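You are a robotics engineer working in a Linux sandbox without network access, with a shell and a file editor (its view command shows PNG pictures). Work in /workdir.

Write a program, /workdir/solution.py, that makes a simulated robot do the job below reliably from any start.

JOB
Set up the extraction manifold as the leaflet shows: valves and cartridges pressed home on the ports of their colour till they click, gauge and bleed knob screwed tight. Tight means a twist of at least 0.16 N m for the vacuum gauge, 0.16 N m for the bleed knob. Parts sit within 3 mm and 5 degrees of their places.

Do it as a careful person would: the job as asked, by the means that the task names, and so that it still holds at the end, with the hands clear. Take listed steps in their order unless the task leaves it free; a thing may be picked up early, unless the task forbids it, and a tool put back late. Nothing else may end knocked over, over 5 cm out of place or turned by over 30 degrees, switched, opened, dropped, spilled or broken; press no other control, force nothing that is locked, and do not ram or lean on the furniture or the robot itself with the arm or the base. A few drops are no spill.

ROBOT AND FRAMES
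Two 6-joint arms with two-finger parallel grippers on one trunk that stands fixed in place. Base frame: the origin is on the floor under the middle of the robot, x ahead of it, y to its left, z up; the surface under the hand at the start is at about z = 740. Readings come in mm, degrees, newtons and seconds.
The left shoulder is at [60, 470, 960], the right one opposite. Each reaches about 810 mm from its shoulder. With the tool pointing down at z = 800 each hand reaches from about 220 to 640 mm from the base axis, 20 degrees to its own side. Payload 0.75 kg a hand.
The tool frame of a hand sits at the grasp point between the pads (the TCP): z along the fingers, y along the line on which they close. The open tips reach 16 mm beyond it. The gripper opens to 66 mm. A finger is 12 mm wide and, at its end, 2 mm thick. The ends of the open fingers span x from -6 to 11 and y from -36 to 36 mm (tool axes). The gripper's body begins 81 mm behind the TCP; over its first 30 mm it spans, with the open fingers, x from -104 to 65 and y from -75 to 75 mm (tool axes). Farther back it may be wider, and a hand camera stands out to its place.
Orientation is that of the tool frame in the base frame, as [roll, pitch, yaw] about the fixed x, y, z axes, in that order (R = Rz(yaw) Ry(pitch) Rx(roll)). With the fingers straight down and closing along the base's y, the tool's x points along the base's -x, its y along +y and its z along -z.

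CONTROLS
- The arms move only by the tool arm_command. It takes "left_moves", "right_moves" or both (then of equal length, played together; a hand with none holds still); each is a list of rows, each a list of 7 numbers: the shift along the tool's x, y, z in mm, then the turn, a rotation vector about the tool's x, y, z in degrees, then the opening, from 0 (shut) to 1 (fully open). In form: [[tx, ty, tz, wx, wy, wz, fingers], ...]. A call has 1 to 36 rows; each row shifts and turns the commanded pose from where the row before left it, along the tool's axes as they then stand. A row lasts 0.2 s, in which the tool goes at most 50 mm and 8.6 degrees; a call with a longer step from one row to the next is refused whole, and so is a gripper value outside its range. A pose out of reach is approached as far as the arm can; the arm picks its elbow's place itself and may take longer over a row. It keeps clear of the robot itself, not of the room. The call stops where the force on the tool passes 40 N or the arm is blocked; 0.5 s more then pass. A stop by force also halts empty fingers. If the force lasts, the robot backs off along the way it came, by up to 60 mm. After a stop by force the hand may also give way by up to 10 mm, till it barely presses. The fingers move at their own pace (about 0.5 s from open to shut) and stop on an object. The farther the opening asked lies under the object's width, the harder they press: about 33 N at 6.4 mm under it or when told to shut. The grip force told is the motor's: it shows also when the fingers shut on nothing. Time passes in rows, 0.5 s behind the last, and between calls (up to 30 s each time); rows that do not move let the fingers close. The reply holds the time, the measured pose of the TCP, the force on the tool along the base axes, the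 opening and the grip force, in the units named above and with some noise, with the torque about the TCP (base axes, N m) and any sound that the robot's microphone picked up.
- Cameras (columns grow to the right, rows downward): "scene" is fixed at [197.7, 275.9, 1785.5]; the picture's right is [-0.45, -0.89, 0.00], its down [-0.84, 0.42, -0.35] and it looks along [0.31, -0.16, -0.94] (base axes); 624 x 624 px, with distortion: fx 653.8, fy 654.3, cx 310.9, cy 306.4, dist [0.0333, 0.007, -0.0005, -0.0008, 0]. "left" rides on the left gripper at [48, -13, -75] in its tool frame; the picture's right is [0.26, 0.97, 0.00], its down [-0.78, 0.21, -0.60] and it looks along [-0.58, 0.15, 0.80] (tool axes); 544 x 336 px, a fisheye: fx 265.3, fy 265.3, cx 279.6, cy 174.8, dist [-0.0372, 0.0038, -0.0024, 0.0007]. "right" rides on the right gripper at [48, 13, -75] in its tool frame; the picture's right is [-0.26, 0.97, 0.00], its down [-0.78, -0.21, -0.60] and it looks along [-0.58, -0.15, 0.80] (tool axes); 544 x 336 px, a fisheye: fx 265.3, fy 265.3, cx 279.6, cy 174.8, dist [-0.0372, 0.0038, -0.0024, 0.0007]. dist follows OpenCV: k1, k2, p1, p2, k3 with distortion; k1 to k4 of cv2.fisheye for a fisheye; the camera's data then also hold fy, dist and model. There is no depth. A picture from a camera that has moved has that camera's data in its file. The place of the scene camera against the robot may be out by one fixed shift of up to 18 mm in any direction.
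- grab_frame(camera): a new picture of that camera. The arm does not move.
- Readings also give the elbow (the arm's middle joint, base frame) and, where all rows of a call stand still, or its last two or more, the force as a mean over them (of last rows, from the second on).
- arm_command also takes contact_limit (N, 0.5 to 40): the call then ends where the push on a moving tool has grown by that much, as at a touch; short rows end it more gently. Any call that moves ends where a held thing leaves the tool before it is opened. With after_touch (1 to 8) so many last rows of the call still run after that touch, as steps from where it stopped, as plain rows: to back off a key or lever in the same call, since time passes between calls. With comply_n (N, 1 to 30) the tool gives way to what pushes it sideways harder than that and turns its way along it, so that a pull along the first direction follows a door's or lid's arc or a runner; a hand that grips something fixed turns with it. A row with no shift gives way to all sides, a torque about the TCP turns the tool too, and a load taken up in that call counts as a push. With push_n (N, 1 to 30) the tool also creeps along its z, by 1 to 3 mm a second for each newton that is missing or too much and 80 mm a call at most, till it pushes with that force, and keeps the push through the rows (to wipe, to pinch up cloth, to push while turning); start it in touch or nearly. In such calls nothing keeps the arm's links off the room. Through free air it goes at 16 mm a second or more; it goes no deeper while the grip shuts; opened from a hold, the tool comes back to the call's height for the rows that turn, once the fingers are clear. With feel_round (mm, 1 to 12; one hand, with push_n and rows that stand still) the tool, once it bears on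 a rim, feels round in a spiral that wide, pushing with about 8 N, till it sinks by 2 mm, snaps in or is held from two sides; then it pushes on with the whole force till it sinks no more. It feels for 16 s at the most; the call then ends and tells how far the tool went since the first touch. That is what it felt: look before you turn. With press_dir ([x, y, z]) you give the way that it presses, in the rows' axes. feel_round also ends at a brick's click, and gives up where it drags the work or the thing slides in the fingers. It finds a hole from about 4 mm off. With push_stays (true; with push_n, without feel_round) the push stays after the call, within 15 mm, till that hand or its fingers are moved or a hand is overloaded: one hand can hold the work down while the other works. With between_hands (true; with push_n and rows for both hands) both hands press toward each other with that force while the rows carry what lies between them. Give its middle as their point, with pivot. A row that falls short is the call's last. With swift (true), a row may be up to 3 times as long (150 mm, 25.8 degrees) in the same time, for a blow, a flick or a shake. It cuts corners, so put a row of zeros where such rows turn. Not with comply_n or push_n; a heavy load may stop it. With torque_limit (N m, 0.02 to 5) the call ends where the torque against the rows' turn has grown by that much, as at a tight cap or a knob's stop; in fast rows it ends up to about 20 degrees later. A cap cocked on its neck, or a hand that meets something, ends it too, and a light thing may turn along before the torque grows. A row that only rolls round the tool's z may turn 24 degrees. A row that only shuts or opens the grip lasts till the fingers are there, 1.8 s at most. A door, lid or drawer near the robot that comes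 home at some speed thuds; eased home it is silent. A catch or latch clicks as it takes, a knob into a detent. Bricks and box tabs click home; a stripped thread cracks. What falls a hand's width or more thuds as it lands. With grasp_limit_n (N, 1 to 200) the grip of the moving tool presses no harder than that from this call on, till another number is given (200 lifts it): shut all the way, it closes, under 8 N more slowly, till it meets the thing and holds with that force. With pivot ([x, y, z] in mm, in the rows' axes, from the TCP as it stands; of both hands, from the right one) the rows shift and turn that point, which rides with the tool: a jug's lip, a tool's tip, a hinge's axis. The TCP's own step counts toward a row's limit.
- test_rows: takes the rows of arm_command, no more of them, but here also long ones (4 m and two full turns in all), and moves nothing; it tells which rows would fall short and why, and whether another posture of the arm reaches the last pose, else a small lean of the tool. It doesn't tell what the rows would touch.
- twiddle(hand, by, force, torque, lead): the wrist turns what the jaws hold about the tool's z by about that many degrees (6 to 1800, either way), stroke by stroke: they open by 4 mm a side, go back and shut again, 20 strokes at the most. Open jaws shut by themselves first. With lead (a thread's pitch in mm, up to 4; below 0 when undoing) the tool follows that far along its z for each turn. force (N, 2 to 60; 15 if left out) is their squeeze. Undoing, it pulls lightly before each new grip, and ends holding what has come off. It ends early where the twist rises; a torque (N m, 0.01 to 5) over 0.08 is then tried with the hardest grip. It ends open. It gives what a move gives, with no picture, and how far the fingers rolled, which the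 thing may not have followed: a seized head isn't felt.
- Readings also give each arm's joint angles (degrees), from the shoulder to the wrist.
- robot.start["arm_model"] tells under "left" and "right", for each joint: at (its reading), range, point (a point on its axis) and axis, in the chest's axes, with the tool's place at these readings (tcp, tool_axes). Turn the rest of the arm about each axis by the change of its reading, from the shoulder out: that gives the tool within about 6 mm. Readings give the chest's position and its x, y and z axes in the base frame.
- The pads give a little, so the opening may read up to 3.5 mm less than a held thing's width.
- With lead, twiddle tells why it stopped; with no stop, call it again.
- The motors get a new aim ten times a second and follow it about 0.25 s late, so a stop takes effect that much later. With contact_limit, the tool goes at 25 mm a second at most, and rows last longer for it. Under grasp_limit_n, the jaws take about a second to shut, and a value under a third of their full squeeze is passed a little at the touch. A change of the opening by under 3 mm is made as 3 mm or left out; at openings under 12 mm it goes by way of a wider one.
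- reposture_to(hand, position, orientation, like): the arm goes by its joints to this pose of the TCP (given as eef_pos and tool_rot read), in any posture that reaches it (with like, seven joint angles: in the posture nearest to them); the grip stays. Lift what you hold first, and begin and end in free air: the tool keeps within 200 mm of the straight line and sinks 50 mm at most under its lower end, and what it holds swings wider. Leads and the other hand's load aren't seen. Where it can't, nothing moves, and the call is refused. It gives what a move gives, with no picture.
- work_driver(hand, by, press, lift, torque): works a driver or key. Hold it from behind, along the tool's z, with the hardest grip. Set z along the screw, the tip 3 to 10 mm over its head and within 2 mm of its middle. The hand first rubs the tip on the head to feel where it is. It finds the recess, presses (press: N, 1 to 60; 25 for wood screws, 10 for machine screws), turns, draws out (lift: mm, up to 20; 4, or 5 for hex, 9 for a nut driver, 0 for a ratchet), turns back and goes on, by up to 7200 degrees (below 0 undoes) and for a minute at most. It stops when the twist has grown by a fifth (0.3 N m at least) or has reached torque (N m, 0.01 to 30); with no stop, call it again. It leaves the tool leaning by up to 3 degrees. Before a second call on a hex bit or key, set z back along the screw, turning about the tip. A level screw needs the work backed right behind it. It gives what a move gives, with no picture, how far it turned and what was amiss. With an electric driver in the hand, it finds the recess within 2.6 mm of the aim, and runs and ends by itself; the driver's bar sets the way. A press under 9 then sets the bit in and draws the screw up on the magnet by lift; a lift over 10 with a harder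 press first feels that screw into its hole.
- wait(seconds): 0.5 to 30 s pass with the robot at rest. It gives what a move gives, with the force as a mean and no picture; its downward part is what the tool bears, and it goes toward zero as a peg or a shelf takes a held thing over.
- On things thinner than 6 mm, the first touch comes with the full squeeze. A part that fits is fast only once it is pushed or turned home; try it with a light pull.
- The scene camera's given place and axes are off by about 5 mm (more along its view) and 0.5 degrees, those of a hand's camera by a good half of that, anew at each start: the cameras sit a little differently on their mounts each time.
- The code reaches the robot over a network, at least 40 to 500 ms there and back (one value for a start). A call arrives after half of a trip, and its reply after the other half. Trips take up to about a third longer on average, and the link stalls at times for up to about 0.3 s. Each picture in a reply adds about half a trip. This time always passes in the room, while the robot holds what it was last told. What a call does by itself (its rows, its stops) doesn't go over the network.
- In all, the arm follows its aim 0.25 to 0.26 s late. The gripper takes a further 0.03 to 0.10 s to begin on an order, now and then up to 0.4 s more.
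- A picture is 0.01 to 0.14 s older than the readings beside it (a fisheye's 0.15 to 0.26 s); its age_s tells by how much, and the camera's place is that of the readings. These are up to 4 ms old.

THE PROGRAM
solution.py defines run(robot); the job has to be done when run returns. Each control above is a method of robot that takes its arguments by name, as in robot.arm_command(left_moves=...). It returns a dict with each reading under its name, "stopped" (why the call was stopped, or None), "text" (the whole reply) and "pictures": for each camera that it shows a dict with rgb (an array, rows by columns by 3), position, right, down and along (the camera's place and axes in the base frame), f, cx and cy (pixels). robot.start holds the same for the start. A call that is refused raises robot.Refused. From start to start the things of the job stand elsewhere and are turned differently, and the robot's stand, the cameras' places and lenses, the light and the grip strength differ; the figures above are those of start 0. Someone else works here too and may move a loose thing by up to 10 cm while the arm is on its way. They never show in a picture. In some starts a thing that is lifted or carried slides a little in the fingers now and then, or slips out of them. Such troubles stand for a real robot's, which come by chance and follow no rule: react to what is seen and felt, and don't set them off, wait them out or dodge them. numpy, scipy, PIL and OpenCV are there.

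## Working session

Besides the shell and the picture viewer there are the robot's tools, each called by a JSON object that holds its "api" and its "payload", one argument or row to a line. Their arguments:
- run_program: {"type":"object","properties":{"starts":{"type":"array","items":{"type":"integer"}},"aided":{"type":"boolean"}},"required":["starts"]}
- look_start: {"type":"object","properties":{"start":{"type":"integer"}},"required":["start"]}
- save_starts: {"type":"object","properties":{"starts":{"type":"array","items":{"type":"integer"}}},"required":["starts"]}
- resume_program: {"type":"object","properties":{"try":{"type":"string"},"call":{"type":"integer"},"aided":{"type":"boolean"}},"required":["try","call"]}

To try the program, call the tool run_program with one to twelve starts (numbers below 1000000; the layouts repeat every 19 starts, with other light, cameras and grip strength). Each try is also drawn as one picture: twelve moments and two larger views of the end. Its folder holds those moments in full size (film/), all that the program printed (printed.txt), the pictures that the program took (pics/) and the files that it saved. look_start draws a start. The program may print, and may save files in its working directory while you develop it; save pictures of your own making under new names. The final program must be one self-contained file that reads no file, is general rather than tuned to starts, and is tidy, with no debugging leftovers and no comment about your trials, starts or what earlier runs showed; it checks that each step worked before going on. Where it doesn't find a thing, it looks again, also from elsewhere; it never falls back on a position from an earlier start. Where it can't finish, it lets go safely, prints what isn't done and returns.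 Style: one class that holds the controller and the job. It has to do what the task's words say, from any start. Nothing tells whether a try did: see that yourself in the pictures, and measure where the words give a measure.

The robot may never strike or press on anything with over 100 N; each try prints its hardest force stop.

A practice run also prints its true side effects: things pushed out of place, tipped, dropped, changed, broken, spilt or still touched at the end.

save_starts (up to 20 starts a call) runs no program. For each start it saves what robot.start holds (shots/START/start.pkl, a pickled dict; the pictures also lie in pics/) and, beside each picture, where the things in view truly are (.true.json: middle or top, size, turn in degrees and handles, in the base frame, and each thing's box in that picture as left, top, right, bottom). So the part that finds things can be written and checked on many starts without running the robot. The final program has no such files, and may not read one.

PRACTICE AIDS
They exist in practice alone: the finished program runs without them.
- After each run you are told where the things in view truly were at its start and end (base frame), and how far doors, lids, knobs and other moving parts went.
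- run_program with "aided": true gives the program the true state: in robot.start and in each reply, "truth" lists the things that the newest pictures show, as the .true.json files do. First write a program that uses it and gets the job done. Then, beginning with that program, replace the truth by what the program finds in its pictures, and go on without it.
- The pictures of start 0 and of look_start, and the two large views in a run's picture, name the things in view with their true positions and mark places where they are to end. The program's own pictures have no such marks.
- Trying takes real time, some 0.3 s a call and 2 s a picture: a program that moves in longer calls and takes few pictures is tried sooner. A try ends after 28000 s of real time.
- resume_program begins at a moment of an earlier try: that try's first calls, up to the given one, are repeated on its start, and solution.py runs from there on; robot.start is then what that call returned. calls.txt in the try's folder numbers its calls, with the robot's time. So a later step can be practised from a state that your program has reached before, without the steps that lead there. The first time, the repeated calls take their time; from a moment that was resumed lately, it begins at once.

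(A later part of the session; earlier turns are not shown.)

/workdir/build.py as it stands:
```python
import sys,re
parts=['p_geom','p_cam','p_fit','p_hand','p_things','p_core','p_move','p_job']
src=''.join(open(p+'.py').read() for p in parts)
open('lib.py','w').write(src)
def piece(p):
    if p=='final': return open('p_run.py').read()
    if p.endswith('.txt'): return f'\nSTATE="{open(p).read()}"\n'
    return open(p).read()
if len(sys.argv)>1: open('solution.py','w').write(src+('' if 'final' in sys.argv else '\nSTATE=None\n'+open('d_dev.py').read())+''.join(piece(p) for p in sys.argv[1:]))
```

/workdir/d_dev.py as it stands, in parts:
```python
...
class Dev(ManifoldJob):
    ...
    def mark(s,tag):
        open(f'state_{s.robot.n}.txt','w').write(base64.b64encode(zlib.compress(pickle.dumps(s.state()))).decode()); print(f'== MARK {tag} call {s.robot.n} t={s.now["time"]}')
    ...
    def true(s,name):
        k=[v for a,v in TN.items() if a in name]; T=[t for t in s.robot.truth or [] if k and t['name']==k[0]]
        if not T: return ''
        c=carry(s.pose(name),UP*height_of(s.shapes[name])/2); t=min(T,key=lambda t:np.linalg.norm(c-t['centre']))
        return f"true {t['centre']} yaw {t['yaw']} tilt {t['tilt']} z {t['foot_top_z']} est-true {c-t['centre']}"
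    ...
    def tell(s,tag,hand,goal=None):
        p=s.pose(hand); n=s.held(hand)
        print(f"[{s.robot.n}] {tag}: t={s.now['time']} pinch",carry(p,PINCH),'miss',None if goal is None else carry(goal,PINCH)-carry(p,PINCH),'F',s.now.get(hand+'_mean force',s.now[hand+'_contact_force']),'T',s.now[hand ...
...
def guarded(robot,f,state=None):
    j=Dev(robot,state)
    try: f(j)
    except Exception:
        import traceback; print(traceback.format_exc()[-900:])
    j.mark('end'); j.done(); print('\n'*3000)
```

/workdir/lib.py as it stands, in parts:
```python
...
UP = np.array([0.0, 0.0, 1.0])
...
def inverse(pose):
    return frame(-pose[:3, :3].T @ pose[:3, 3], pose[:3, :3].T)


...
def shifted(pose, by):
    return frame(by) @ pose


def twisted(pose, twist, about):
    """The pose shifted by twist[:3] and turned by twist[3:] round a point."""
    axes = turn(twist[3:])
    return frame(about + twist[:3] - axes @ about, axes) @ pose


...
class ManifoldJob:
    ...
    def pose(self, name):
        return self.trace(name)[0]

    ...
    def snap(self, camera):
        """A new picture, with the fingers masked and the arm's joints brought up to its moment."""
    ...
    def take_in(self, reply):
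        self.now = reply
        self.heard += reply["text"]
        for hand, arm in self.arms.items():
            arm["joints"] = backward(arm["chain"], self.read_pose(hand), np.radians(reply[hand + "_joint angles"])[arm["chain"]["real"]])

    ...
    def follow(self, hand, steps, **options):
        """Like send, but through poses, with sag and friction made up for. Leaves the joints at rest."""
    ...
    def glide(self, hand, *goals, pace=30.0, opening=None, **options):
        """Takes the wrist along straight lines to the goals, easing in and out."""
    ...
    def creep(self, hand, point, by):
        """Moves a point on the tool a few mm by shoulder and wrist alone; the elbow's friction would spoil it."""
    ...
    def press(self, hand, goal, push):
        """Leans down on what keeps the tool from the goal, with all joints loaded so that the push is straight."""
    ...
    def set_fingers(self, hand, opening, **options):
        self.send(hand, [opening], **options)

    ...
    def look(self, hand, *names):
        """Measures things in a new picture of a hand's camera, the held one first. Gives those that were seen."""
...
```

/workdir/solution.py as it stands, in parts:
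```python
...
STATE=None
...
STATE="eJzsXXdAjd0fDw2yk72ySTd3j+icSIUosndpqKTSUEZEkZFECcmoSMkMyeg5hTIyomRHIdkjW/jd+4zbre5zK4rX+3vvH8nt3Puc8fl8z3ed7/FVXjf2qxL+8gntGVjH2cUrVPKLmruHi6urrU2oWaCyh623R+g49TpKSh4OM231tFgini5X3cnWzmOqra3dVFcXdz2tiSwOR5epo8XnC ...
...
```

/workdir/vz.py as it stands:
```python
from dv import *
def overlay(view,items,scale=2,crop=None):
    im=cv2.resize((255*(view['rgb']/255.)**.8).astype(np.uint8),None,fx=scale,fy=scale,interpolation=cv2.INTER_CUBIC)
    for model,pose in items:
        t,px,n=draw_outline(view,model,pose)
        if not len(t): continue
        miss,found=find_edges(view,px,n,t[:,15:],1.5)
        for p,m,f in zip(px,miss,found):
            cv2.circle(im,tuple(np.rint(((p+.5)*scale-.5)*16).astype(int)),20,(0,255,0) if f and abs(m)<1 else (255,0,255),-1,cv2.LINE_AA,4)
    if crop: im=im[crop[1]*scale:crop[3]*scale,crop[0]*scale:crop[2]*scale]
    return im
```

```bash
cd /workdir && python3 show.py 025 136 140 144 152 s=4 crop=195,0,345,150 c=4 raw=1 && cp v/a.png v/b.png && python3 show.py 025 136 140 144 152 s=4 crop=195,0,345,150 c=4 && python3 -c "
import cv2,numpy as np
a,b=cv2.imread('v/b.png'),cv2.imread('v/a.png'); cv2.imwrite('v/a.png',cv2.resize(np.vstack([a,b]),None,fx=.75,fy=.75,interpolation=cv2.INTER_AREA))"
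```

```text
(no output)
```

View /workdir/v/a.png

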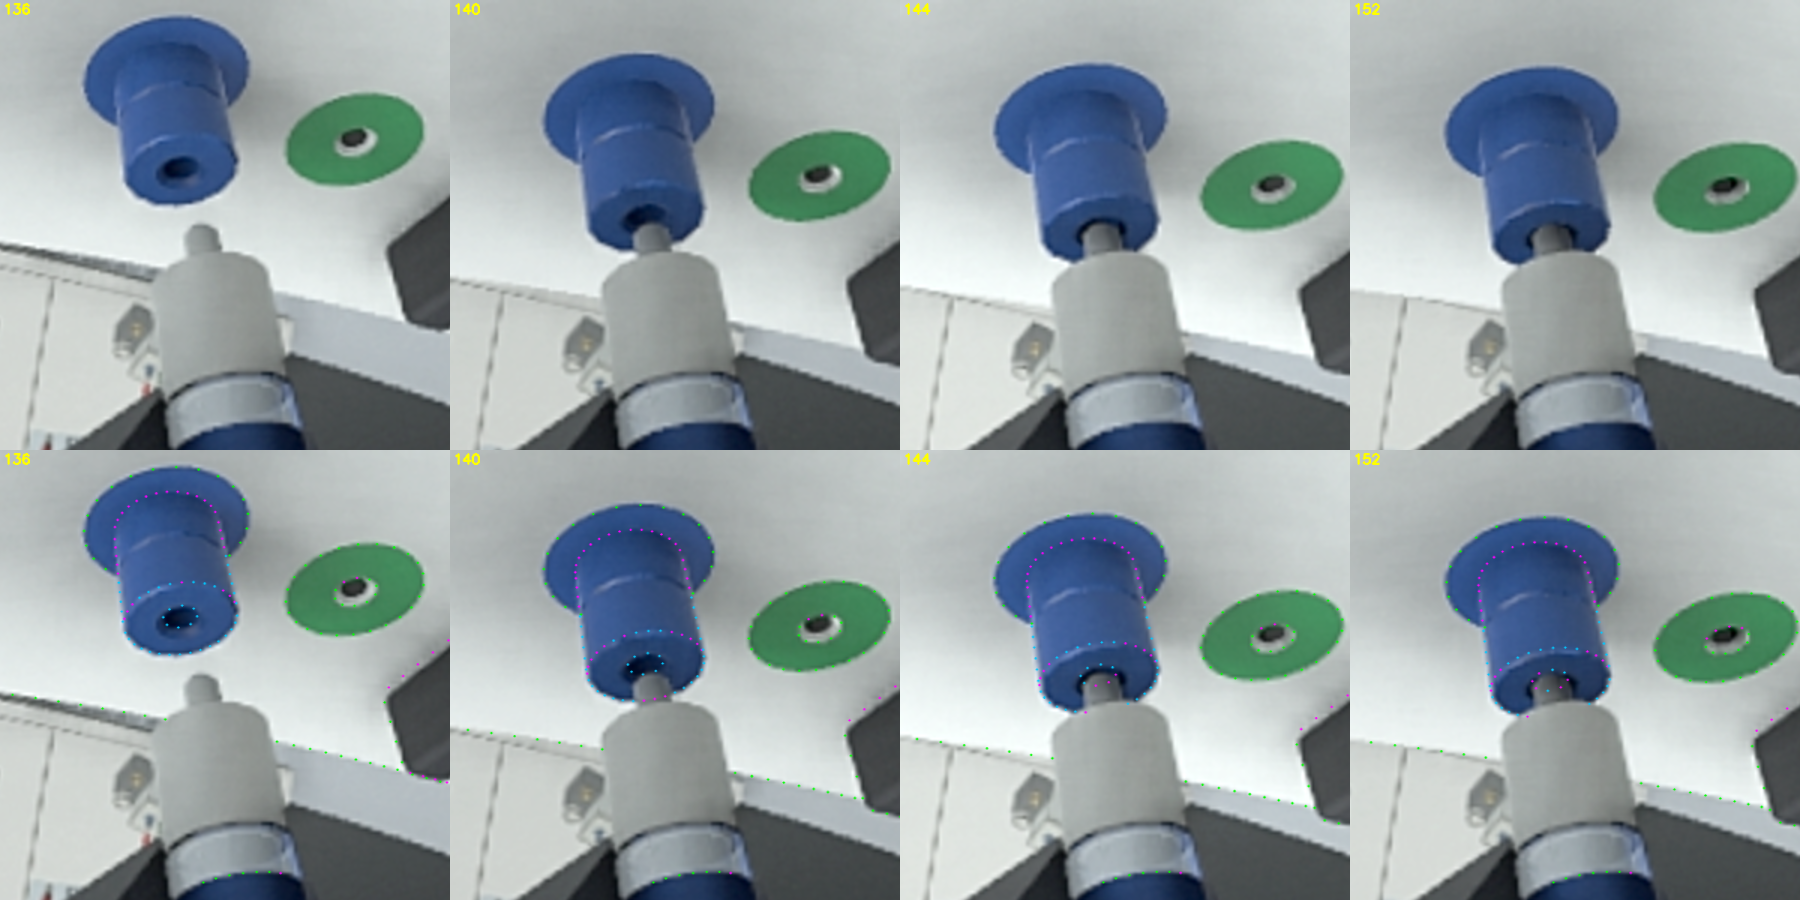

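```bash
cd /workdir && cat > x13.py <<'E'
def job(j):
    h='right'; v='blue valve'; n='blue cartridge'; at=(0,0,31); arm=j.arms[h]
    def show(tag,look=True):
        if look: j.look(h,'lid')
        p=inverse(j.pose(v))@j.pose(n); j.tell(tag,h); print('   in valve',p[:3,3]-at,'tilt',np.degrees(p[:2,2]))
    p0=j.pose(h); tip=j.nodes[n]['local'][:3,3]
    for f in (4,8,12,0,16,0,20,24,28,32):
        g=p0.copy(); g[2,3]=j.pose(h)[2,3]-1
        if f: st=j.press(h,g,f)
        else: st=j.press(h,j.pose(h),0)
        show(f'F{f}')
        if not f: j.mark('unloaded')
        if st or 'snap' in j.now['text']: break
    j.mark('in')
def run(robot): guarded(robot,job,STATE)
E
python3 build.py runs/025_start0/state_150.txt x13.py
```

```text
(no output)
```

{"api": "resume_program", "payload": {
  "try": "025_start0",
  "call": 150,
  "aided": true
}}

```text
start 0: the program ran to its end; ended at 275 s after 14 calls; force stops 0; side effects: sp cartridge blue is still touched; picture: runs/026_start0/film.png
truly, at the start (base frame, mm): vial rack middle [391.0, 325.0, 781.0], turned -103.0 degrees; amber vial middle [555.0, 358.0, 782.0], turned -115.0 degrees; amber vial middle [536.0, 317.0, 782.0], turned -115.0 degrees; amber vial middle [517.0, 275.0, 782.0], turned -115.0 degrees; amber vial middle [497.0, 233.0, 782.0], turned -115.0 degrees; manifold lid middle [739.0, 365.0, 760.0], turned -97.0 degrees; flow valve middle [463.0, -269.0, 764.0], turned -110.0 degrees; flow valve middle [495.0, -183.0, 764.0], turned -110.0 degrees; flow valve middle [447.0, -312.0, 764.0], turned -110.0 degrees; flow valve middle [479.0, -226.0, 764.0], turned -110.0 degrees; extraction cartridge middle [526.0, -243.0, 786.0], turned -110.0 degrees; extraction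 cartridge middle [494.0, -329.0, 787.0], turned -110.0 degrees; extraction cartridge middle [542.0, -200.0, 786.0], turned -110.0 degrees; extraction cartridge middle [510.0, -286.0, 787.0], turned -110.0 degrees; vacuum gauge middle [613.0, -227.0, 757.0], turned -79.0 degrees; bleed knob middle [661.0, -311.0, 750.0], turned -106.0 degrees
truly, at the end (base frame, mm): vial rack middle [391.0, 325.0, 781.0], turned -103.0 degrees; amber vial middle [555.0, 358.0, 782.0], turned -115.0 degrees; amber vial middle [536.0, 317.0, 782.0], turned -115.0 degrees; amber vial middle [517.0, 275.0, 782.0], turned -115.0 degrees; amber vial middle [497.0, 233.0, 782.0], turned -115.0 degrees; manifold lid middle [535.0, 70.0, 858.0], turned -90.0 degrees; flow valve middle [463.0, -269.0, 765.0], turned -110.0 degrees; flow valve middle [494.0, -183.0, 764.0], turned -110.0 degrees; flow valve middle [535.0, -5.0, 862.0], turned -65.0 degrees; extraction cartridge middle [494.0, -329.0, 787.0], turned -110.0 degrees; extraction cartridge middle [541.0, -200.0, 787.0], turned -110.0 degrees; extraction cartridge middle [536.0, -4.0, 906.0], turned -45.0 degrees; vacuum gauge middle [613.0, -227.0, 757.0], turned -79.0 degrees; bleed knob middle [661.0, -311.0, 750.0], turned -106.0 degrees; glass vacuum tank middle [535.0, 40.0, 792.0], turned -90.0 degrees; leaflet middle [819.0, -20.0, 873.0], turned -96.0 degrees
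```

```bash
cd /workdir && grep -v '^$' runs/026_start0/printed.txt | grep -v 'right lid' | cut -c1-200
```

```text
  [152] right blue cartridge: ok 0.86/30/s0 0.86/30/s0 [0. 0. 0.] [ 0. -0. -0.] true [536.0, -5.0, 913.0] yaw -45.0 tilt 1 z [875.0, 951.0] est-true [ 2.3  3.4 -0.1]
[152] F4: t=259.2 pinch [538.4  -1.5 905.5] miss None F [-6.0, -5.9, 5.7] T [0.18, -0.11, -0.01] gap 14.7 33.1
   in valve [-0.2  0.  -2. ] tilt [ 0.1 -0.2]
  [154] right blue cartridge: ok 0.86/30/s0 0.86/30/s0 [-0. -0.  0.] [-0.  0. -0.] true [536.0, -5.0, 912.0] yaw -45.0 tilt 1 z [874.0, 949.0] est-true [2.1 3.5 0.1]
[154] F8: t=261.7 pinch [538.2  -1.5 904.4] miss None F [-6.3, -8.1, 9.0] T [0.27, -0.2, 0.02] gap 14.7 33.5
   in valve [-0.1 -0.2 -3.1] tilt [-0.  -0.1]
  [156] right blue cartridge: ok 0.86/30/s0 0.86/30/s0 [-0.  0. -0.] [0. 0. 0.] true [536.0, -4.0, 911.0] yaw -44.0 tilt 1 z [873.0, 948.0] est-true [ 2.3  2.6 -0.3]
[156] F12: t=264.2 pinch [538.3  -1.3 903.2] miss None F [1.4, 1.4, 13.7] T [0.07, -0.15, 0.04] gap 14.7 32.8
   in valve [-0.3 -0.1 -4.2] tilt [-0.1 -0.4]
  [158] right blue cartridge: ok 0.86/30/s0 0.86/30/s0 [0. 0. 0.] [ 0. -0.  0.] true [536.0, -4.0, 911.0] yaw -45.0 tilt 1 z [873.0, 948.0] est-true [ 1.7  2.5 -0.5]
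[158] F0: t=266.6 pinch [538.1  -1.4 903. ] miss None F [6.8, 6.1, 2.2] T [-0.12, 0.23, 0.0] gap 14.7 32.7
   in valve [-0.2 -0.1 -4.4] tilt [-0.  -0.5]
== MARK unloaded call 158 t=266.6
  [160] right blue cartridge: ok 0.86/30/s0 0.86/30/s0 [-0.  0. -0.] [0. 0. 0.] true [536.0, -5.0, 910.0] yaw -45.0 tilt 1 z [873.0, 948.0] est-true [2.  3.2 0.6]
[160] F16: t=269.1 pinch [538.1  -1.6 903. ] miss None F [-0.5, -1.5, 16.2] T [0.17, -0.29, -0.02] gap 14.7 32.7
   in valve [-0.1 -0.3 -4.4] tilt [ 0.  -0.3]
  [162] right blue cartridge: ok 0.86/30/s0 0.86/30/s0 [0. 0. 0.] [ 0. -0. -0.] true [536.0, -4.0, 911.0] yaw -45.0 tilt 1 z [873.0, 949.0] est-true [2.3 3.  0.1]
[162] F0: t=271.6 pinch [538.3  -1.2 903.1] miss None F [-9.1, -9.7, -3.5] T [0.19, -0.16, 0.01] gap 14.7 33.2
   in valve [-0.3 -0.1 -4.3] tilt [-0.1 -0.4]
== MARK unloaded call 162 t=271.6
   [163] t=274.0 stopped=None ['heard: snap']
  [164] right blue cartridge: ok 0.83/29/s0 0.83/29/s0 [-0. -0.  0.] [ 0.  0. -0.] true [536.0, -4.0, 906.0] yaw -45.0 tilt 1 z [869.0, 944.0] est-true [1.7 2.6 0.2]
[164] F20: t=274.0 pinch [538.2  -1.2 898.9] miss None F [5.7, 5.3, 24.1] T [-0.2, 0.09, 0.01] gap 14.7 32.7
   in valve [-0.3 -0.2 -8.5] tilt [-0.2 -0.2]
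== MARK in call 164 t=274.0
== MARK end call 164 t=274.0
```

```bash
cd /workdir && cat > x13.py <<'E'
def job(j):
    h='right'; v='blue valve'; n='blue cartridge'; at=(0,0,31); arm=j.arms[h]
    def show(tag,look=True):
        if look: j.look(h,'lid')
        p=inverse(j.pose(v))@j.pose(n); j.tell(tag,h); print('   in valve',p[:3,3]-at,'tilt',np.degrees(p[:2,2]),'LID',j.true('lid')[:62])
    p0=j.pose(h); tip=j.nodes[n]['local'][:3,3]
    for f in (4,6):
        g=p0.copy(); g[2,3]=j.pose(h)[2,3]-1
        st=j.press(h,g,f)
        show(f'F{f}')
    j.press(h,j.pose(h),0); show('unloaded')
    j.set_fingers(h,22); j.take_in(j.robot.wait(seconds=1.5)); j.snap(h); print('open',j.true(n))
    j.mark('open')
    j.set_fingers(h,0); show('shut')
    for k in range(5):
        j.creep(h,tip,UP*2.5); show('up')
def run(robot): guarded(robot,job,STATE)
E
python3 build.py runs/025_start0/state_150.txt x13.py
```

```text
(no output)
```

{"api": "resume_program", "payload": {
  "try": "025_start0",
  "call": 150,
  "aided": true
}}

```text
start 0: the program ran to its end; ended at 281 s after 21 calls; force stops 0; side effects: sp cartridge blue is still touched; picture: runs/027_start0/film.png
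truly, at the start (base frame, mm): vial rack middle [391.0, 325.0, 781.0], turned -103.0 degrees; amber vial middle [555.0, 358.0, 782.0], turned -115.0 degrees; amber vial middle [536.0, 317.0, 782.0], turned -115.0 degrees; amber vial middle [517.0, 275.0, 782.0], turned -115.0 degrees; amber vial middle [497.0, 233.0, 782.0], turned -115.0 degrees; manifold lid middle [739.0, 365.0, 760.0], turned -97.0 degrees; flow valve middle [463.0, -269.0, 764.0], turned -110.0 degrees; flow valve middle [495.0, -183.0, 764.0], turned -110.0 degrees; flow valve middle [447.0, -312.0, 764.0], turned -110.0 degrees; flow valve middle [479.0, -226.0, 764.0], turned -110.0 degrees; extraction cartridge middle [526.0, -243.0, 786.0], turned -110.0 degrees; extraction cartridge middle [494.0, -329.0, 787.0], turned -110.0 degrees; extraction cartridge middle [542.0, -200.0, 786.0], turned -110.0 degrees; extraction cartridge middle [510.0, -286.0, 787.0], turned -110.0 degrees; vacuum gauge middle [613.0, -227.0, 757.0], turned -79.0 degrees; bleed knob middle [661.0, -311.0, 750.0], turned -106.0 degrees
truly, at the end (base frame, mm): vial rack middle [391.0, 325.0, 781.0], turned -103.0 degrees; amber vial middle [555.0, 358.0, 782.0], turned -115.0 degrees; amber vial middle [536.0, 317.0, 782.0], turned -115.0 degrees; amber vial middle [517.0, 275.0, 782.0], turned -115.0 degrees; amber vial middle [497.0, 233.0, 782.0], turned -115.0 degrees; manifold lid middle [534.0, 69.0, 858.0], turned -90.0 degrees; flow valve middle [463.0, -269.0, 765.0], turned -110.0 degrees; flow valve middle [494.0, -183.0, 764.0], turned -110.0 degrees; flow valve middle [534.0, -6.0, 863.0], turned -66.0 degrees; extraction cartridge middle [541.0, -200.0, 787.0], turned -110.0 degrees; extraction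 cartridge middle [535.0, -6.0, 913.0], turned -45.0 degrees; vacuum gauge middle [613.0, -227.0, 757.0], turned -79.0 degrees; bleed knob middle [661.0, -311.0, 750.0], turned -106.0 degrees; glass vacuum tank middle [535.0, 40.0, 792.0], turned -90.0 degrees; leaflet middle [819.0, -20.0, 873.0], turned -96.0 degrees; cartridge block middle [494.0, -256.0, 749.0], turned -110.0 degrees
```

```bash
cd /workdir && grep -v '^$' runs/027_start0/printed.txt | cut -c1-200
```

```text
  [152] right blue cartridge: ok 0.89/31/s0 0.89/31/s0 [-0.  0.  0.] [ 0. -0.  0.] true [536.0, -5.0, 913.0] yaw -45.0 tilt 1 z [875.0, 951.0] est-true [ 2.3  3.4 -0. ]
  [152] right lid: ok 0.90/194/s1 [-0.   0.  -0.1] [-0.   0.   0.1] 
[152] F4: t=259.2 pinch [538.4  -1.5 905.5] miss None F [-5.6, -6.0, 5.8] T [0.17, -0.11, 0.02] gap 14.7 32.7
   in valve [-0.2  0.  -2. ] tilt [ 0.1 -0.2] LID true [535.0, 70.0, 858.0] yaw -90.0 tilt 0 z [838.0, 878.0] es
  [154] right blue cartridge: ok 0.89/31/s0 0.89/31/s0 [ 0. -0.  0.] [ 0. -0.  0.] true [536.0, -5.0, 912.0] yaw -45.0 tilt 1 z [875.0, 950.0] est-true [2.3 3.2 0.5]
  [154] right lid: ok 0.91/196/s1 [ 0.1 -0.1  0.1] [ 0. -0.  0.] 
[154] F6: t=261.6 pinch [538.3  -1.6 904.9] miss None F [-8.0, -7.7, 6.7] T [0.24, -0.26, -0.01] gap 14.7 32.6
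   in valve [-0.1 -0.1 -2.6] tilt [ 0.1 -0.2] LID true [535.0, 70.0, 858.0] yaw -90.0 tilt 0 z [838.0, 878.0] es
  [156] right blue cartridge: ok 0.89/31/s0 0.89/31/s0 [ 0.  0. -0.] [ 0. -0.  0.] true [536.0, -5.0, 912.0] yaw -45.0 tilt 1 z [875.0, 950.0] est-true [2.2 3.4 0.3]
  [156] right lid: ok 0.90/196/s0 [-0.  0. -0.] [0. 0. 0.] 
[156] unloaded: t=264.0 pinch [538.4  -1.5 904.8] miss None F [6.9, 6.5, 0.7] T [-0.03, -0.05, 0.01] gap 14.7 33.5
   in valve [-0.2 -0.1 -2.7] tilt [ 0.2 -0.2] LID true [535.0, 70.0, 858.0] yaw -90.0 tilt 0 z [838.0, 878.0] es
open true [536.0, -4.0, 912.0] yaw -45.0 tilt 1 z [875.0, 950.0] est-true [2.3 2.5 0.7]
== MARK open call 159 t=269.2
  [161] right blue cartridge: ok 0.91/31/s1 [ 0.   0.  -0.2] [ 0. -0. -0.] true [536.0, -5.0, 912.0] yaw -45.0 tilt 1 z [875.0, 950.0] est-true [2.1 3.5 0.5]
  [161] right lid: ok 0.90/195/s0 [-0.1  0.2  0. ] [0. 0. 0.] 
[161] shut: t=270.8 pinch [538.3  -1.5 905.2] miss None F [-5.4, -5.05, -0.18] T [0.21, -0.25, -0.01] gap 14.7 32.6
   in valve [-0.2 -0.2 -2.5] tilt [ 0.2 -0.1] LID true [535.0, 70.0, 858.0] yaw -90.0 tilt 0 z [838.0, 878.0] es
  [163] right blue cartridge: ok 0.89/31/s0 0.86/31/s0 [-0.   0.  -0.1] [ 0. -0. -0.] true [535.0, -5.0, 912.0] yaw -45.0 tilt 1 z [875.0, 950.0] est-true [2.4 3.1 0.3]
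  [163] right lid: ok 0.89/194/s4 [-0.4 -0.2 -0.3] [ 0.   0.  -0.1] 
[163] up: t=272.7 pinch [537.9  -1.7 905.4] miss None F [-2.7, -3.4, -4.0] T [0.24, -0.16, -0.01] gap 14.7 33.1
   in valve [ 0.  -0.6 -2.4] tilt [-0.1  0.1] LID true [535.0, 70.0, 858.0] yaw -90.0 tilt 0 z [838.0, 878.0] es
  [165] right blue cartridge: ok 0.89/31/s0 0.91/31/s0 [ 0.  0. -0.] [ 0. -0.  0.] true [535.0, -5.0, 912.0] yaw -45.0 tilt 1 z [875.0, 950.0] est-true [3.  3.1 0.7]
  [165] right lid: ok 0.91/199/s1 [ 0.2 -0.2  0. ] [-0. -0. -0.] 
[165] up: t=274.7 pinch [538.   -1.6 905.5] miss None F [3.6, 4.8, -3.1] T [0.22, -0.16, 0.01] gap 14.7 33.3
   in valve [-0.  -0.3 -2.3] tilt [-0.1 -0.3] LID true [535.0, 70.0, 858.0] yaw -90.0 tilt 0 z [838.0, 878.0] es
  [167] right blue cartridge: ok 0.89/31/s0 0.89/31/s0 [ 0.  0. -0.] [ 0. -0.  0.] true [535.0, -5.0, 913.0] yaw -45.0 tilt 1 z [875.0, 950.0] est-true [2.6 3.2 0. ]
  [167] right lid: ok 0.91/198/s0 [-0.1  0.   0.1] [-0.  0. -0.] 
[167] up: t=276.7 pinch [537.9  -1.7 905.7] miss None F [9.1, 8.9, -1.2] T [-0.17, 0.11, 0.09] gap 14.7 33.0
   in valve [ 0.  -0.5 -2.1] tilt [-0.1 -0.2] LID true [535.0, 70.0, 858.0] yaw -90.0 tilt 0 z [838.0, 878.0] es
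  [169] right blue cartridge: ok 0.89/31/s0 0.89/31/s0 [-0.  0. -0.] [ 0.  0. -0.] true [535.0, -5.0, 913.0] yaw -44.0 tilt 1 z [875.0, 951.0] est-true [2.3 3.7 0.2]
  [169] right lid: ok 0.89/193/s2 [-0.2  0.2  0.1] [-0. -0.  0.] 
[169] up: t=278.8 pinch [537.7  -1.5 905.9] miss None F [8.5, 8.5, -0.7] T [-0.16, 0.07, 0.02] gap 14.7 33.0
   in valve [-0.2 -0.6 -2. ] tilt [-0.1 -0.3] LID true [535.0, 70.0, 858.0] yaw -90.0 tilt 0 z [838.0, 879.0] es
  [171] right blue cartridge: ok 0.89/31/s0 0.86/31/s0 [-0.  0. -0.] [0. 0. 0.] true [535.0, -6.0, 913.0] yaw -45.0 tilt 1 z [875.0, 951.0] est-true [ 2.2  3.5 -0.3]
  [171] right lid: ok 0.87/189/s5 [-0.1 -0.3 -0.4] [-0.  -0.  -0.1] 
[171] up: t=280.9 pinch [537.5  -2.2 905.9] miss None F [12.2, 10.9, -0.4] T [-0.01, 0.06, 0.05] gap 14.7 33.5
   in valve [ 0.4 -1.  -2. ] tilt [0.1 0.1] LID true [534.0, 69.0, 858.0] yaw -90.0 tilt 0 z [838.0, 878.0] es
== MARK end call 171 t=280.9
```

```bash
cd /workdir && cat > x13.py <<'E'
def job(j):
    h='right'; v='blue valve'; n='blue cartridge'; at=(0,0,31); arm=j.arms[h]
    def show(tag,look=True):
        if look: j.look(h,'lid')
        p=inverse(j.pose(v))@j.pose(n); j.tell(tag,h); print('   in valve',p[:3,3]-at,'tilt',np.degrees(p[:2,2]),'LID',j.true('lid')[:62])
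    j.set_fingers(h,0); p0=j.pose(h)
    for z in (6,10,14,18,24,30):
        j.glide(h,shifted(p0,UP*z),pace=4); show(f'up {z}')
def run(robot): guarded(robot,job,STATE)
E
python3 build.py runs/027_start0/state_159.txt x13.py
```

```text
(no output)
```

{"api": "resume_program", "payload": {
  "try": "027_start0",
  "call": 159,
  "aided": true
}}

```text
start 0: the program ran to its end; ended at 288 s after 13 calls; force stops 0; side effects: sp cartridge blue is still touched; picture: runs/028_start0/film.png
truly, at the start (base frame, mm): vial rack middle [391.0, 325.0, 781.0], turned -103.0 degrees; amber vial middle [555.0, 358.0, 782.0], turned -115.0 degrees; amber vial middle [536.0, 317.0, 782.0], turned -115.0 degrees; amber vial middle [517.0, 275.0, 782.0], turned -115.0 degrees; amber vial middle [497.0, 233.0, 782.0], turned -115.0 degrees; manifold lid middle [739.0, 365.0, 760.0], turned -97.0 degrees; flow valve middle [463.0, -269.0, 764.0], turned -110.0 degrees; flow valve middle [495.0, -183.0, 764.0], turned -110.0 degrees; flow valve middle [447.0, -312.0, 764.0], turned -110.0 degrees; flow valve middle [479.0, -226.0, 764.0], turned -110.0 degrees; extraction cartridge middle [526.0, -243.0, 786.0], turned -110.0 degrees; extraction cartridge middle [494.0, -329.0, 787.0], turned -110.0 degrees; extraction cartridge middle [542.0, -200.0, 786.0], turned -110.0 degrees; extraction cartridge middle [510.0, -286.0, 787.0], turned -110.0 degrees; vacuum gauge middle [613.0, -227.0, 757.0], turned -79.0 degrees; bleed knob middle [661.0, -311.0, 750.0], turned -106.0 degrees
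truly, at the end (base frame, mm): vial rack middle [391.0, 325.0, 781.0], turned -103.0 degrees; amber vial middle [555.0, 358.0, 782.0], turned -115.0 degrees; amber vial middle [536.0, 317.0, 782.0], turned -115.0 degrees; amber vial middle [517.0, 275.0, 782.0], turned -115.0 degrees; amber vial middle [497.0, 233.0, 782.0], turned -115.0 degrees; manifold lid middle [535.0, 67.0, 876.0], turned -90.0 degrees; flow valve middle [463.0, -269.0, 765.0], turned -110.0 degrees; flow valve middle [494.0, -183.0, 764.0], turned -110.0 degrees; flow valve middle [536.0, -7.0, 892.0], turned -65.0 degrees; extraction cartridge middle [526.0, -243.0, 787.0], turned -110.0 degrees; extraction cartridge middle [541.0, -200.0, 787.0], turned -110.0 degrees; extraction cartridge middle [536.0, -4.0, 942.0], turned -45.0 degrees; bleed knob middle [661.0, -311.0, 750.0], turned -106.0 degrees; glass vacuum tank middle [535.0, 40.0, 792.0], turned -90.0 degrees; leaflet middle [819.0, -20.0, 873.0], turned -96.0 degrees; cartridge block middle [494.0, -256.0, 749.0], turned -110.0 degrees
```

```bash
cd /workdir && grep -v '^$' runs/028_start0/printed.txt | cut -c1-200
```

```text
  [162] right blue cartridge: ok 0.91/31/s1 [ 0.   0.  -0.2] [ 0. -0. -0.] true [536.0, -4.0, 916.0] yaw -45.0 tilt 1 z [878.0, 954.0] est-true [2.  3.  0.5]
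  [162] right lid: FAIL 0.51/112/s1 [0. 0. 0.] [0. 0. 0.] true [535.0, 70.0, 860.0] yaw -90.0 tilt 1 z [838.0, 883.0] est-true [ 2.8  3.1 -2.7]
[162] up 6: t=272.9 pinch [538.1  -0.9 909.2] miss None F [-3.3, -2.5, -3.8] T [0.1, 0.0, 0.01] gap 14.7 33.1
   in valve [-0.7 -0.5  1.5] tilt [-0.1  0.1] LID true [535.0, 70.0, 860.0] yaw -90.0 tilt 1 z [838.0, 883.0] es
  [164] right blue cartridge: ok 0.91/31/s0 [ 0.   0.  -0.1] [ 0. -0. -0.] true [536.0, -4.0, 917.0] yaw -45.0 tilt 1 z [880.0, 955.0] est-true [1.9 2.9 0.5]
  [164] right lid: FAIL 0.52/114/s2 [0. 0. 0.] [0. 0. 0.] true [535.0, 70.0, 861.0] yaw -90.0 tilt 2 z [838.0, 884.0] est-true [ 2.8  3.1 -3.7]
[164] up 10: t=275.7 pinch [538.   -1.  910.2] miss None F [7.1, 6.1, -0.4] T [-0.26, 0.18, 0.02] gap 14.7 33.2
   in valve [-0.6 -0.6  2.5] tilt [-0.   0.2] LID true [535.0, 70.0, 861.0] yaw -90.0 tilt 2 z [838.0, 884.0] es
  [166] right blue cartridge: ok 0.89/31/s0 0.89/31/s0 [ 0.  0. -0.] [ 0. -0. -0.] true [535.0, -5.0, 920.0] yaw -45.0 tilt 1 z [882.0, 957.0] est-true [ 2.4  2.7 -0.2]
  [166] right lid: FAIL 0.45/99/s1 [0. 0. 0.] [0. 0. 0.] true [535.0, 68.0, 862.0] yaw -90.0 tilt 2 z [838.0, 887.0] est-true [ 2.8  5.1 -4.7]
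[166] up 14: t=278.6 pinch [537.5  -2.2 912.6] miss None F [-3.6, -3.1, -4.5] T [0.09, -0.13, 0.01] gap 14.7 33.6
   in valve [ 0.8 -1.2  4.8] tilt [-0.3  0.2] LID true [535.0, 68.0, 862.0] yaw -90.0 tilt 2 z [838.0, 887.0] es
  [168] right blue cartridge: ok 0.86/30/s0 0.88/30/s0 [-0.  0. -0.] [ 0. -0.  0.] true [535.0, -5.0, 928.0] yaw -45.0 tilt 1 z [890.0, 966.0] est-true [ 2.3  3.1 -0. ]
  [168] right lid: FAIL 0.26/58/s1 [0. 0. 0.] [0. 0. 0.] true [535.0, 68.0, 867.0] yaw -90.0 tilt 5 z [838.0, 897.0] est-true [ 2.8  5.1 -9.7]
[168] up 18: t=281.7 pinch [537.5  -1.8 920.8] miss None F [0.9, 0.8, -2.6] T [-0.11, 0.13, -0.03] gap 14.7 32.7
   in valve [ 0.1 -1.2 13. ] tilt [ 0. -0.] LID true [535.0, 68.0, 867.0] yaw -90.0 tilt 5 z [838.0, 897.0] es
  [170] right blue cartridge: ok 0.86/30/s0 0.86/30/s0 [ 0.  0. -0.] [ 0. -0. -0.] true [535.0, -5.0, 934.0] yaw -45.0 tilt 1 z [897.0, 972.0] est-true [2.4 3.1 0.4]
  [170] right lid: FAIL 0.19/42/s2 [0. 0. 0.] [0. 0. 0.] true [535.0, 67.0, 871.0] yaw -90.0 tilt 7 z [838.0, 904.0] est-true [  2.8   6.1 -13.7]
[170] up 24: t=284.7 pinch [537.5  -1.8 927.2] miss None F [-5.4, -5.1, -5.1] T [0.08, -0.06, 0.01] gap 14.7 33.1
   in valve [ 0.2 -1.2 19.4] tilt [0.1 0. ] LID true [535.0, 67.0, 871.0] yaw -90.0 tilt 7 z [838.0, 904.0] es
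  [172] right blue cartridge: ok 0.83/29/s0 0.85/29/s0 [-0.  0.  0.] [-0.  0.  0.] true [536.0, -4.0, 942.0] yaw -45.0 tilt 1 z [904.0, 980.0] est-true [2.2 2.8 0.1]
  [172] right lid: FAIL 0.16/36/s0 [0. 0. 0.] [0. 0. 0.] true [535.0, 67.0, 876.0] yaw -90.0 tilt 9 z [838.0, 913.0] est-true [  2.8   6.1 -18.7]
[172] up 30: t=287.5 pinch [538.4  -1.1 934.9] miss None F [-5.9, -5.9, -5.1] T [0.19, -0.2, 0.02] gap 14.7 32.7
   in valve [-0.6 -0.3 27.1] tilt [ 0.2 -0.1] LID true [535.0, 67.0, 876.0] yaw -90.0 tilt 9 z [838.0, 913.0] es
== MARK end call 172 t=287.5
```

```bash
cd /workdir && cat > x13.py <<'E'
def job(j):
    h='right'; v='blue valve'; n='blue cartridge'; at=(0,0,31); arm=j.arms[h]
    def show(tag,look=True):
        if look: j.look(h,'lid')
        p=inverse(j.pose(v))@j.pose(n); j.tell(tag,h); print('   in valve',p[:3,3]-at,'tilt',np.degrees(p[:2,2]),'LID',j.true('lid')[:62])
    j.set_fingers(h,0); p0=j.pose(h); c=j.pose(n)[:3,3]
    def P(z,a): return twisted(p0,np.r_[0,0,z,0,0,np.radians(a)],c)
    a0=0
    for z,a in ((5,20),(6,-20),(7,20),(8,-20),(9,20),(10,-20),(15,0)):
        j.follow(h,[P(z,x) for x in np.linspace(a0,a,8)[1:]]); a0=a; show(f'up {z} {a}')
def run(robot): guarded(robot,job,STATE)
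E
python3 build.py runs/027_start0/state_159.txt x13.py
```

```text
(no output)
```

{"api": "resume_program", "payload": {
  "try": "027_start0",
  "call": 159,
  "aided": true
}}

```text
start 0: the program ran to its end; ended at 296 s after 15 calls; force stops 0; side effects: sp cartridge blue is still touched; picture: runs/029_start0/film.png
truly, at the start (base frame, mm): vial rack middle [391.0, 325.0, 781.0], turned -103.0 degrees; amber vial middle [555.0, 358.0, 782.0], turned -115.0 degrees; amber vial middle [536.0, 317.0, 782.0], turned -115.0 degrees; amber vial middle [517.0, 275.0, 782.0], turned -115.0 degrees; amber vial middle [497.0, 233.0, 782.0], turned -115.0 degrees; manifold lid middle [739.0, 365.0, 760.0], turned -97.0 degrees; flow valve middle [463.0, -269.0, 764.0], turned -110.0 degrees; flow valve middle [495.0, -183.0, 764.0], turned -110.0 degrees; flow valve middle [447.0, -312.0, 764.0], turned -110.0 degrees; flow valve middle [479.0, -226.0, 764.0], turned -110.0 degrees; extraction cartridge middle [526.0, -243.0, 786.0], turned -110.0 degrees; extraction cartridge middle [494.0, -329.0, 787.0], turned -110.0 degrees; extraction cartridge middle [542.0, -200.0, 786.0], turned -110.0 degrees; extraction cartridge middle [510.0, -286.0, 787.0], turned -110.0 degrees; vacuum gauge middle [613.0, -227.0, 757.0], turned -79.0 degrees; bleed knob middle [661.0, -311.0, 750.0], turned -106.0 degrees
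truly, at the end (base frame, mm): vial rack middle [391.0, 325.0, 781.0], turned -103.0 degrees; amber vial middle [555.0, 358.0, 782.0], turned -115.0 degrees; amber vial middle [536.0, 317.0, 782.0], turned -115.0 degrees; amber vial middle [517.0, 275.0, 782.0], turned -115.0 degrees; amber vial middle [497.0, 233.0, 782.0], turned -115.0 degrees; manifold lid middle [534.0, 70.0, 858.0], turned -90.0 degrees; flow valve middle [463.0, -269.0, 765.0], turned -110.0 degrees; flow valve middle [494.0, -183.0, 764.0], turned -110.0 degrees; flow valve middle [534.0, -5.0, 863.0], turned -65.0 degrees; extraction cartridge middle [535.0, -4.0, 923.0], turned -45.0 degrees; vacuum gauge middle [613.0, -227.0, 757.0], turned -79.0 degrees; bleed knob middle [661.0, -311.0, 750.0], turned -106.0 degrees; glass vacuum tank middle [535.0, 40.0, 792.0], turned -90.0 degrees; leaflet middle [819.0, -20.0, 873.0], turned -96.0 degrees; cartridge block middle [494.0, -256.0, 749.0], turned -110.0 degrees; vial block middle [526.0, 296.0, 749.0], turned -115.0 degrees
```

```bash
cd /workdir && grep -v '^$' runs/029_start0/printed.txt | cut -c1-200
```

```text
  [162] right blue cartridge: ok 0.94/32/s1 [-0.   0.  -0.2] [ 0. -0.  0.] true [535.0, -3.0, 915.0] yaw -25.0 tilt 1 z [877.0, 953.0] est-true [1.8 2.6 0. ]
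  [162] right lid: ok 0.80/147/s7 [-0.6  0.8  0.8] [-0.3 -0.1 -0. ] 
[162] up 5 20: t=273.7 pinch [537.7  -1.3 906.6] miss None F [6.7, 6.4, -1.0] T [-0.15, 0.21, 0.07] gap 14.7 32.6
   in valve [-0.1 -1.  -1.2] tilt [-0.1  0.1] LID true [534.0, 71.0, 859.0] yaw -90.0 tilt 1 z [838.0, 881.0] es
  [164] right blue cartridge: ok 0.91/32/s1 [ 0.  -0.  -0.1] [ 0. -0.  0.] true [535.0, -5.0, 917.0] yaw -65.0 tilt 1 z [879.0, 955.0] est-true [ 2.1  3.8 -0.2]
  [164] right lid: ok 0.88/197/s9 [-0.5  0.1  1.2] [-0.5 -0.2  0.3] 
[164] up 6 -20: t=277.3 pinch [537.7  -1.6 908. ] miss None F [-2.1, -4.0, -2.8] T [-0.03, -0.06, 0.02] gap 14.7 33.2
   in valve [-0.2 -1.3 -0.2] tilt [0.5 0.5] LID true [534.0, 70.0, 860.0] yaw -90.0 tilt 1 z [838.0, 882.0] es
  [166] right blue cartridge: ok 0.94/34/s0 [ 0.   0.  -0.1] [ 0. -0.  0.] true [534.0, -4.0, 924.0] yaw -25.0 tilt 0 z [887.0, 962.0] est-true [3.2 3.6 0.1]
  [166] right lid: ok 0.88/165/s4 [-0.1 -0.2 -0.8] [ 0.1  0.1 -0.4] 
[166] up 7 20: t=281.0 pinch [537.8   0.2 917.8] miss None F [-1.5, -0.3, -0.2] T [-0.1, -0.03, 0.02] gap 14.7 33.6
   in valve [-1.6 -0.4  9.6] tilt [ 0.2 -0.8] LID true [534.0, 70.0, 858.0] yaw -90.0 tilt 0 z [838.0, 878.0] es
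  [168] right blue cartridge: ok 0.92/33/s0 [-0. -0. -0.] [-0.  0.  0.] true [536.0, -6.0, 922.0] yaw -65.0 tilt 0 z [884.0, 960.0] est-true [2.9 3.5 0.1]
  [168] right lid: ok 0.88/197/s2 [-1.   0.6 -0.3] [0.2 0.1 0. ] 
[168] up 8 -20: t=284.6 pinch [539.9  -2.9 915.3] miss None F [0.9, 0.0, 0.0] T [0.02, 0.04, -0.02] gap 14.7 32.7
   in valve [1.1 1.5 7.2] tilt [ 0.4 -0.5] LID true [534.0, 70.0, 858.0] yaw -90.0 tilt 0 z [838.0, 878.0] es
  [170] right blue cartridge: ok 0.92/33/s0 [ 0. -0. -0.] [-0.  0. -0.] true [535.0, -5.0, 922.0] yaw -25.0 tilt 1 z [885.0, 960.0] est-true [2.8 3.2 0.2]
  [170] right lid: ok 0.88/164/s1 [-0.1 -0.  -0.4] [ 0.1  0.1 -0.2] 
[170] up 9 20: t=288.2 pinch [538.2  -1.5 915.6] miss None F [8.5, 6.5, 1.8] T [-0.19, 0.21, 0.12] gap 14.7 33.1
   in valve [-0.1 -0.2  7.4] tilt [ 0.3 -0.3] LID true [534.0, 70.0, 858.0] yaw -90.0 tilt 0 z [838.0, 878.0] es
  [172] right blue cartridge: ok 0.92/33/s0 [-0. -0. -0.] [-0.  0.  0.] true [534.0, -4.0, 922.0] yaw -65.0 tilt 1 z [884.0, 960.0] est-true [2.9 4.  0.5]
  [172] right lid: ok 0.89/199/s1 [-0.6  0.5 -0.1] [0.1 0.  0. ] 
[172] up 10 -20: t=291.8 pinch [537.5  -0.3 915.7] miss None F [-6.7, -9.9, -2.0] T [0.02, -0.1, 0.03] gap 14.7 32.5
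   in valve [-1.6 -1.2  7.5] tilt [0.4 0.1] LID true [534.0, 70.0, 858.0] yaw -90.0 tilt 0 z [838.0, 878.0] es
  [174] right blue cartridge: ok 0.83/30/s0 0.83/30/s0 [-0. -0. -0.] [-0.  0.  0.] true [535.0, -4.0, 924.0] yaw -45.0 tilt 1 z [886.0, 961.0] est-true [ 2.7  3.9 -0.1]
  [174] right lid: ok 0.87/194/s0 [-0.1  0.2 -0.2] [ 0.1  0.  -0.1] 
[174] up 15 0: t=295.4 pinch [538.1  -0.1 917.1] miss None F [4.3, 5.3, 0.8] T [-0.25, 0.19, 0.0] gap 14.7 33.7
   in valve [-1.6 -0.6  8.9] tilt [0.2 0.1] LID true [534.0, 70.0, 858.0] yaw -90.0 tilt 0 z [838.0, 878.0] es
== MARK end call 174 t=295.4
```

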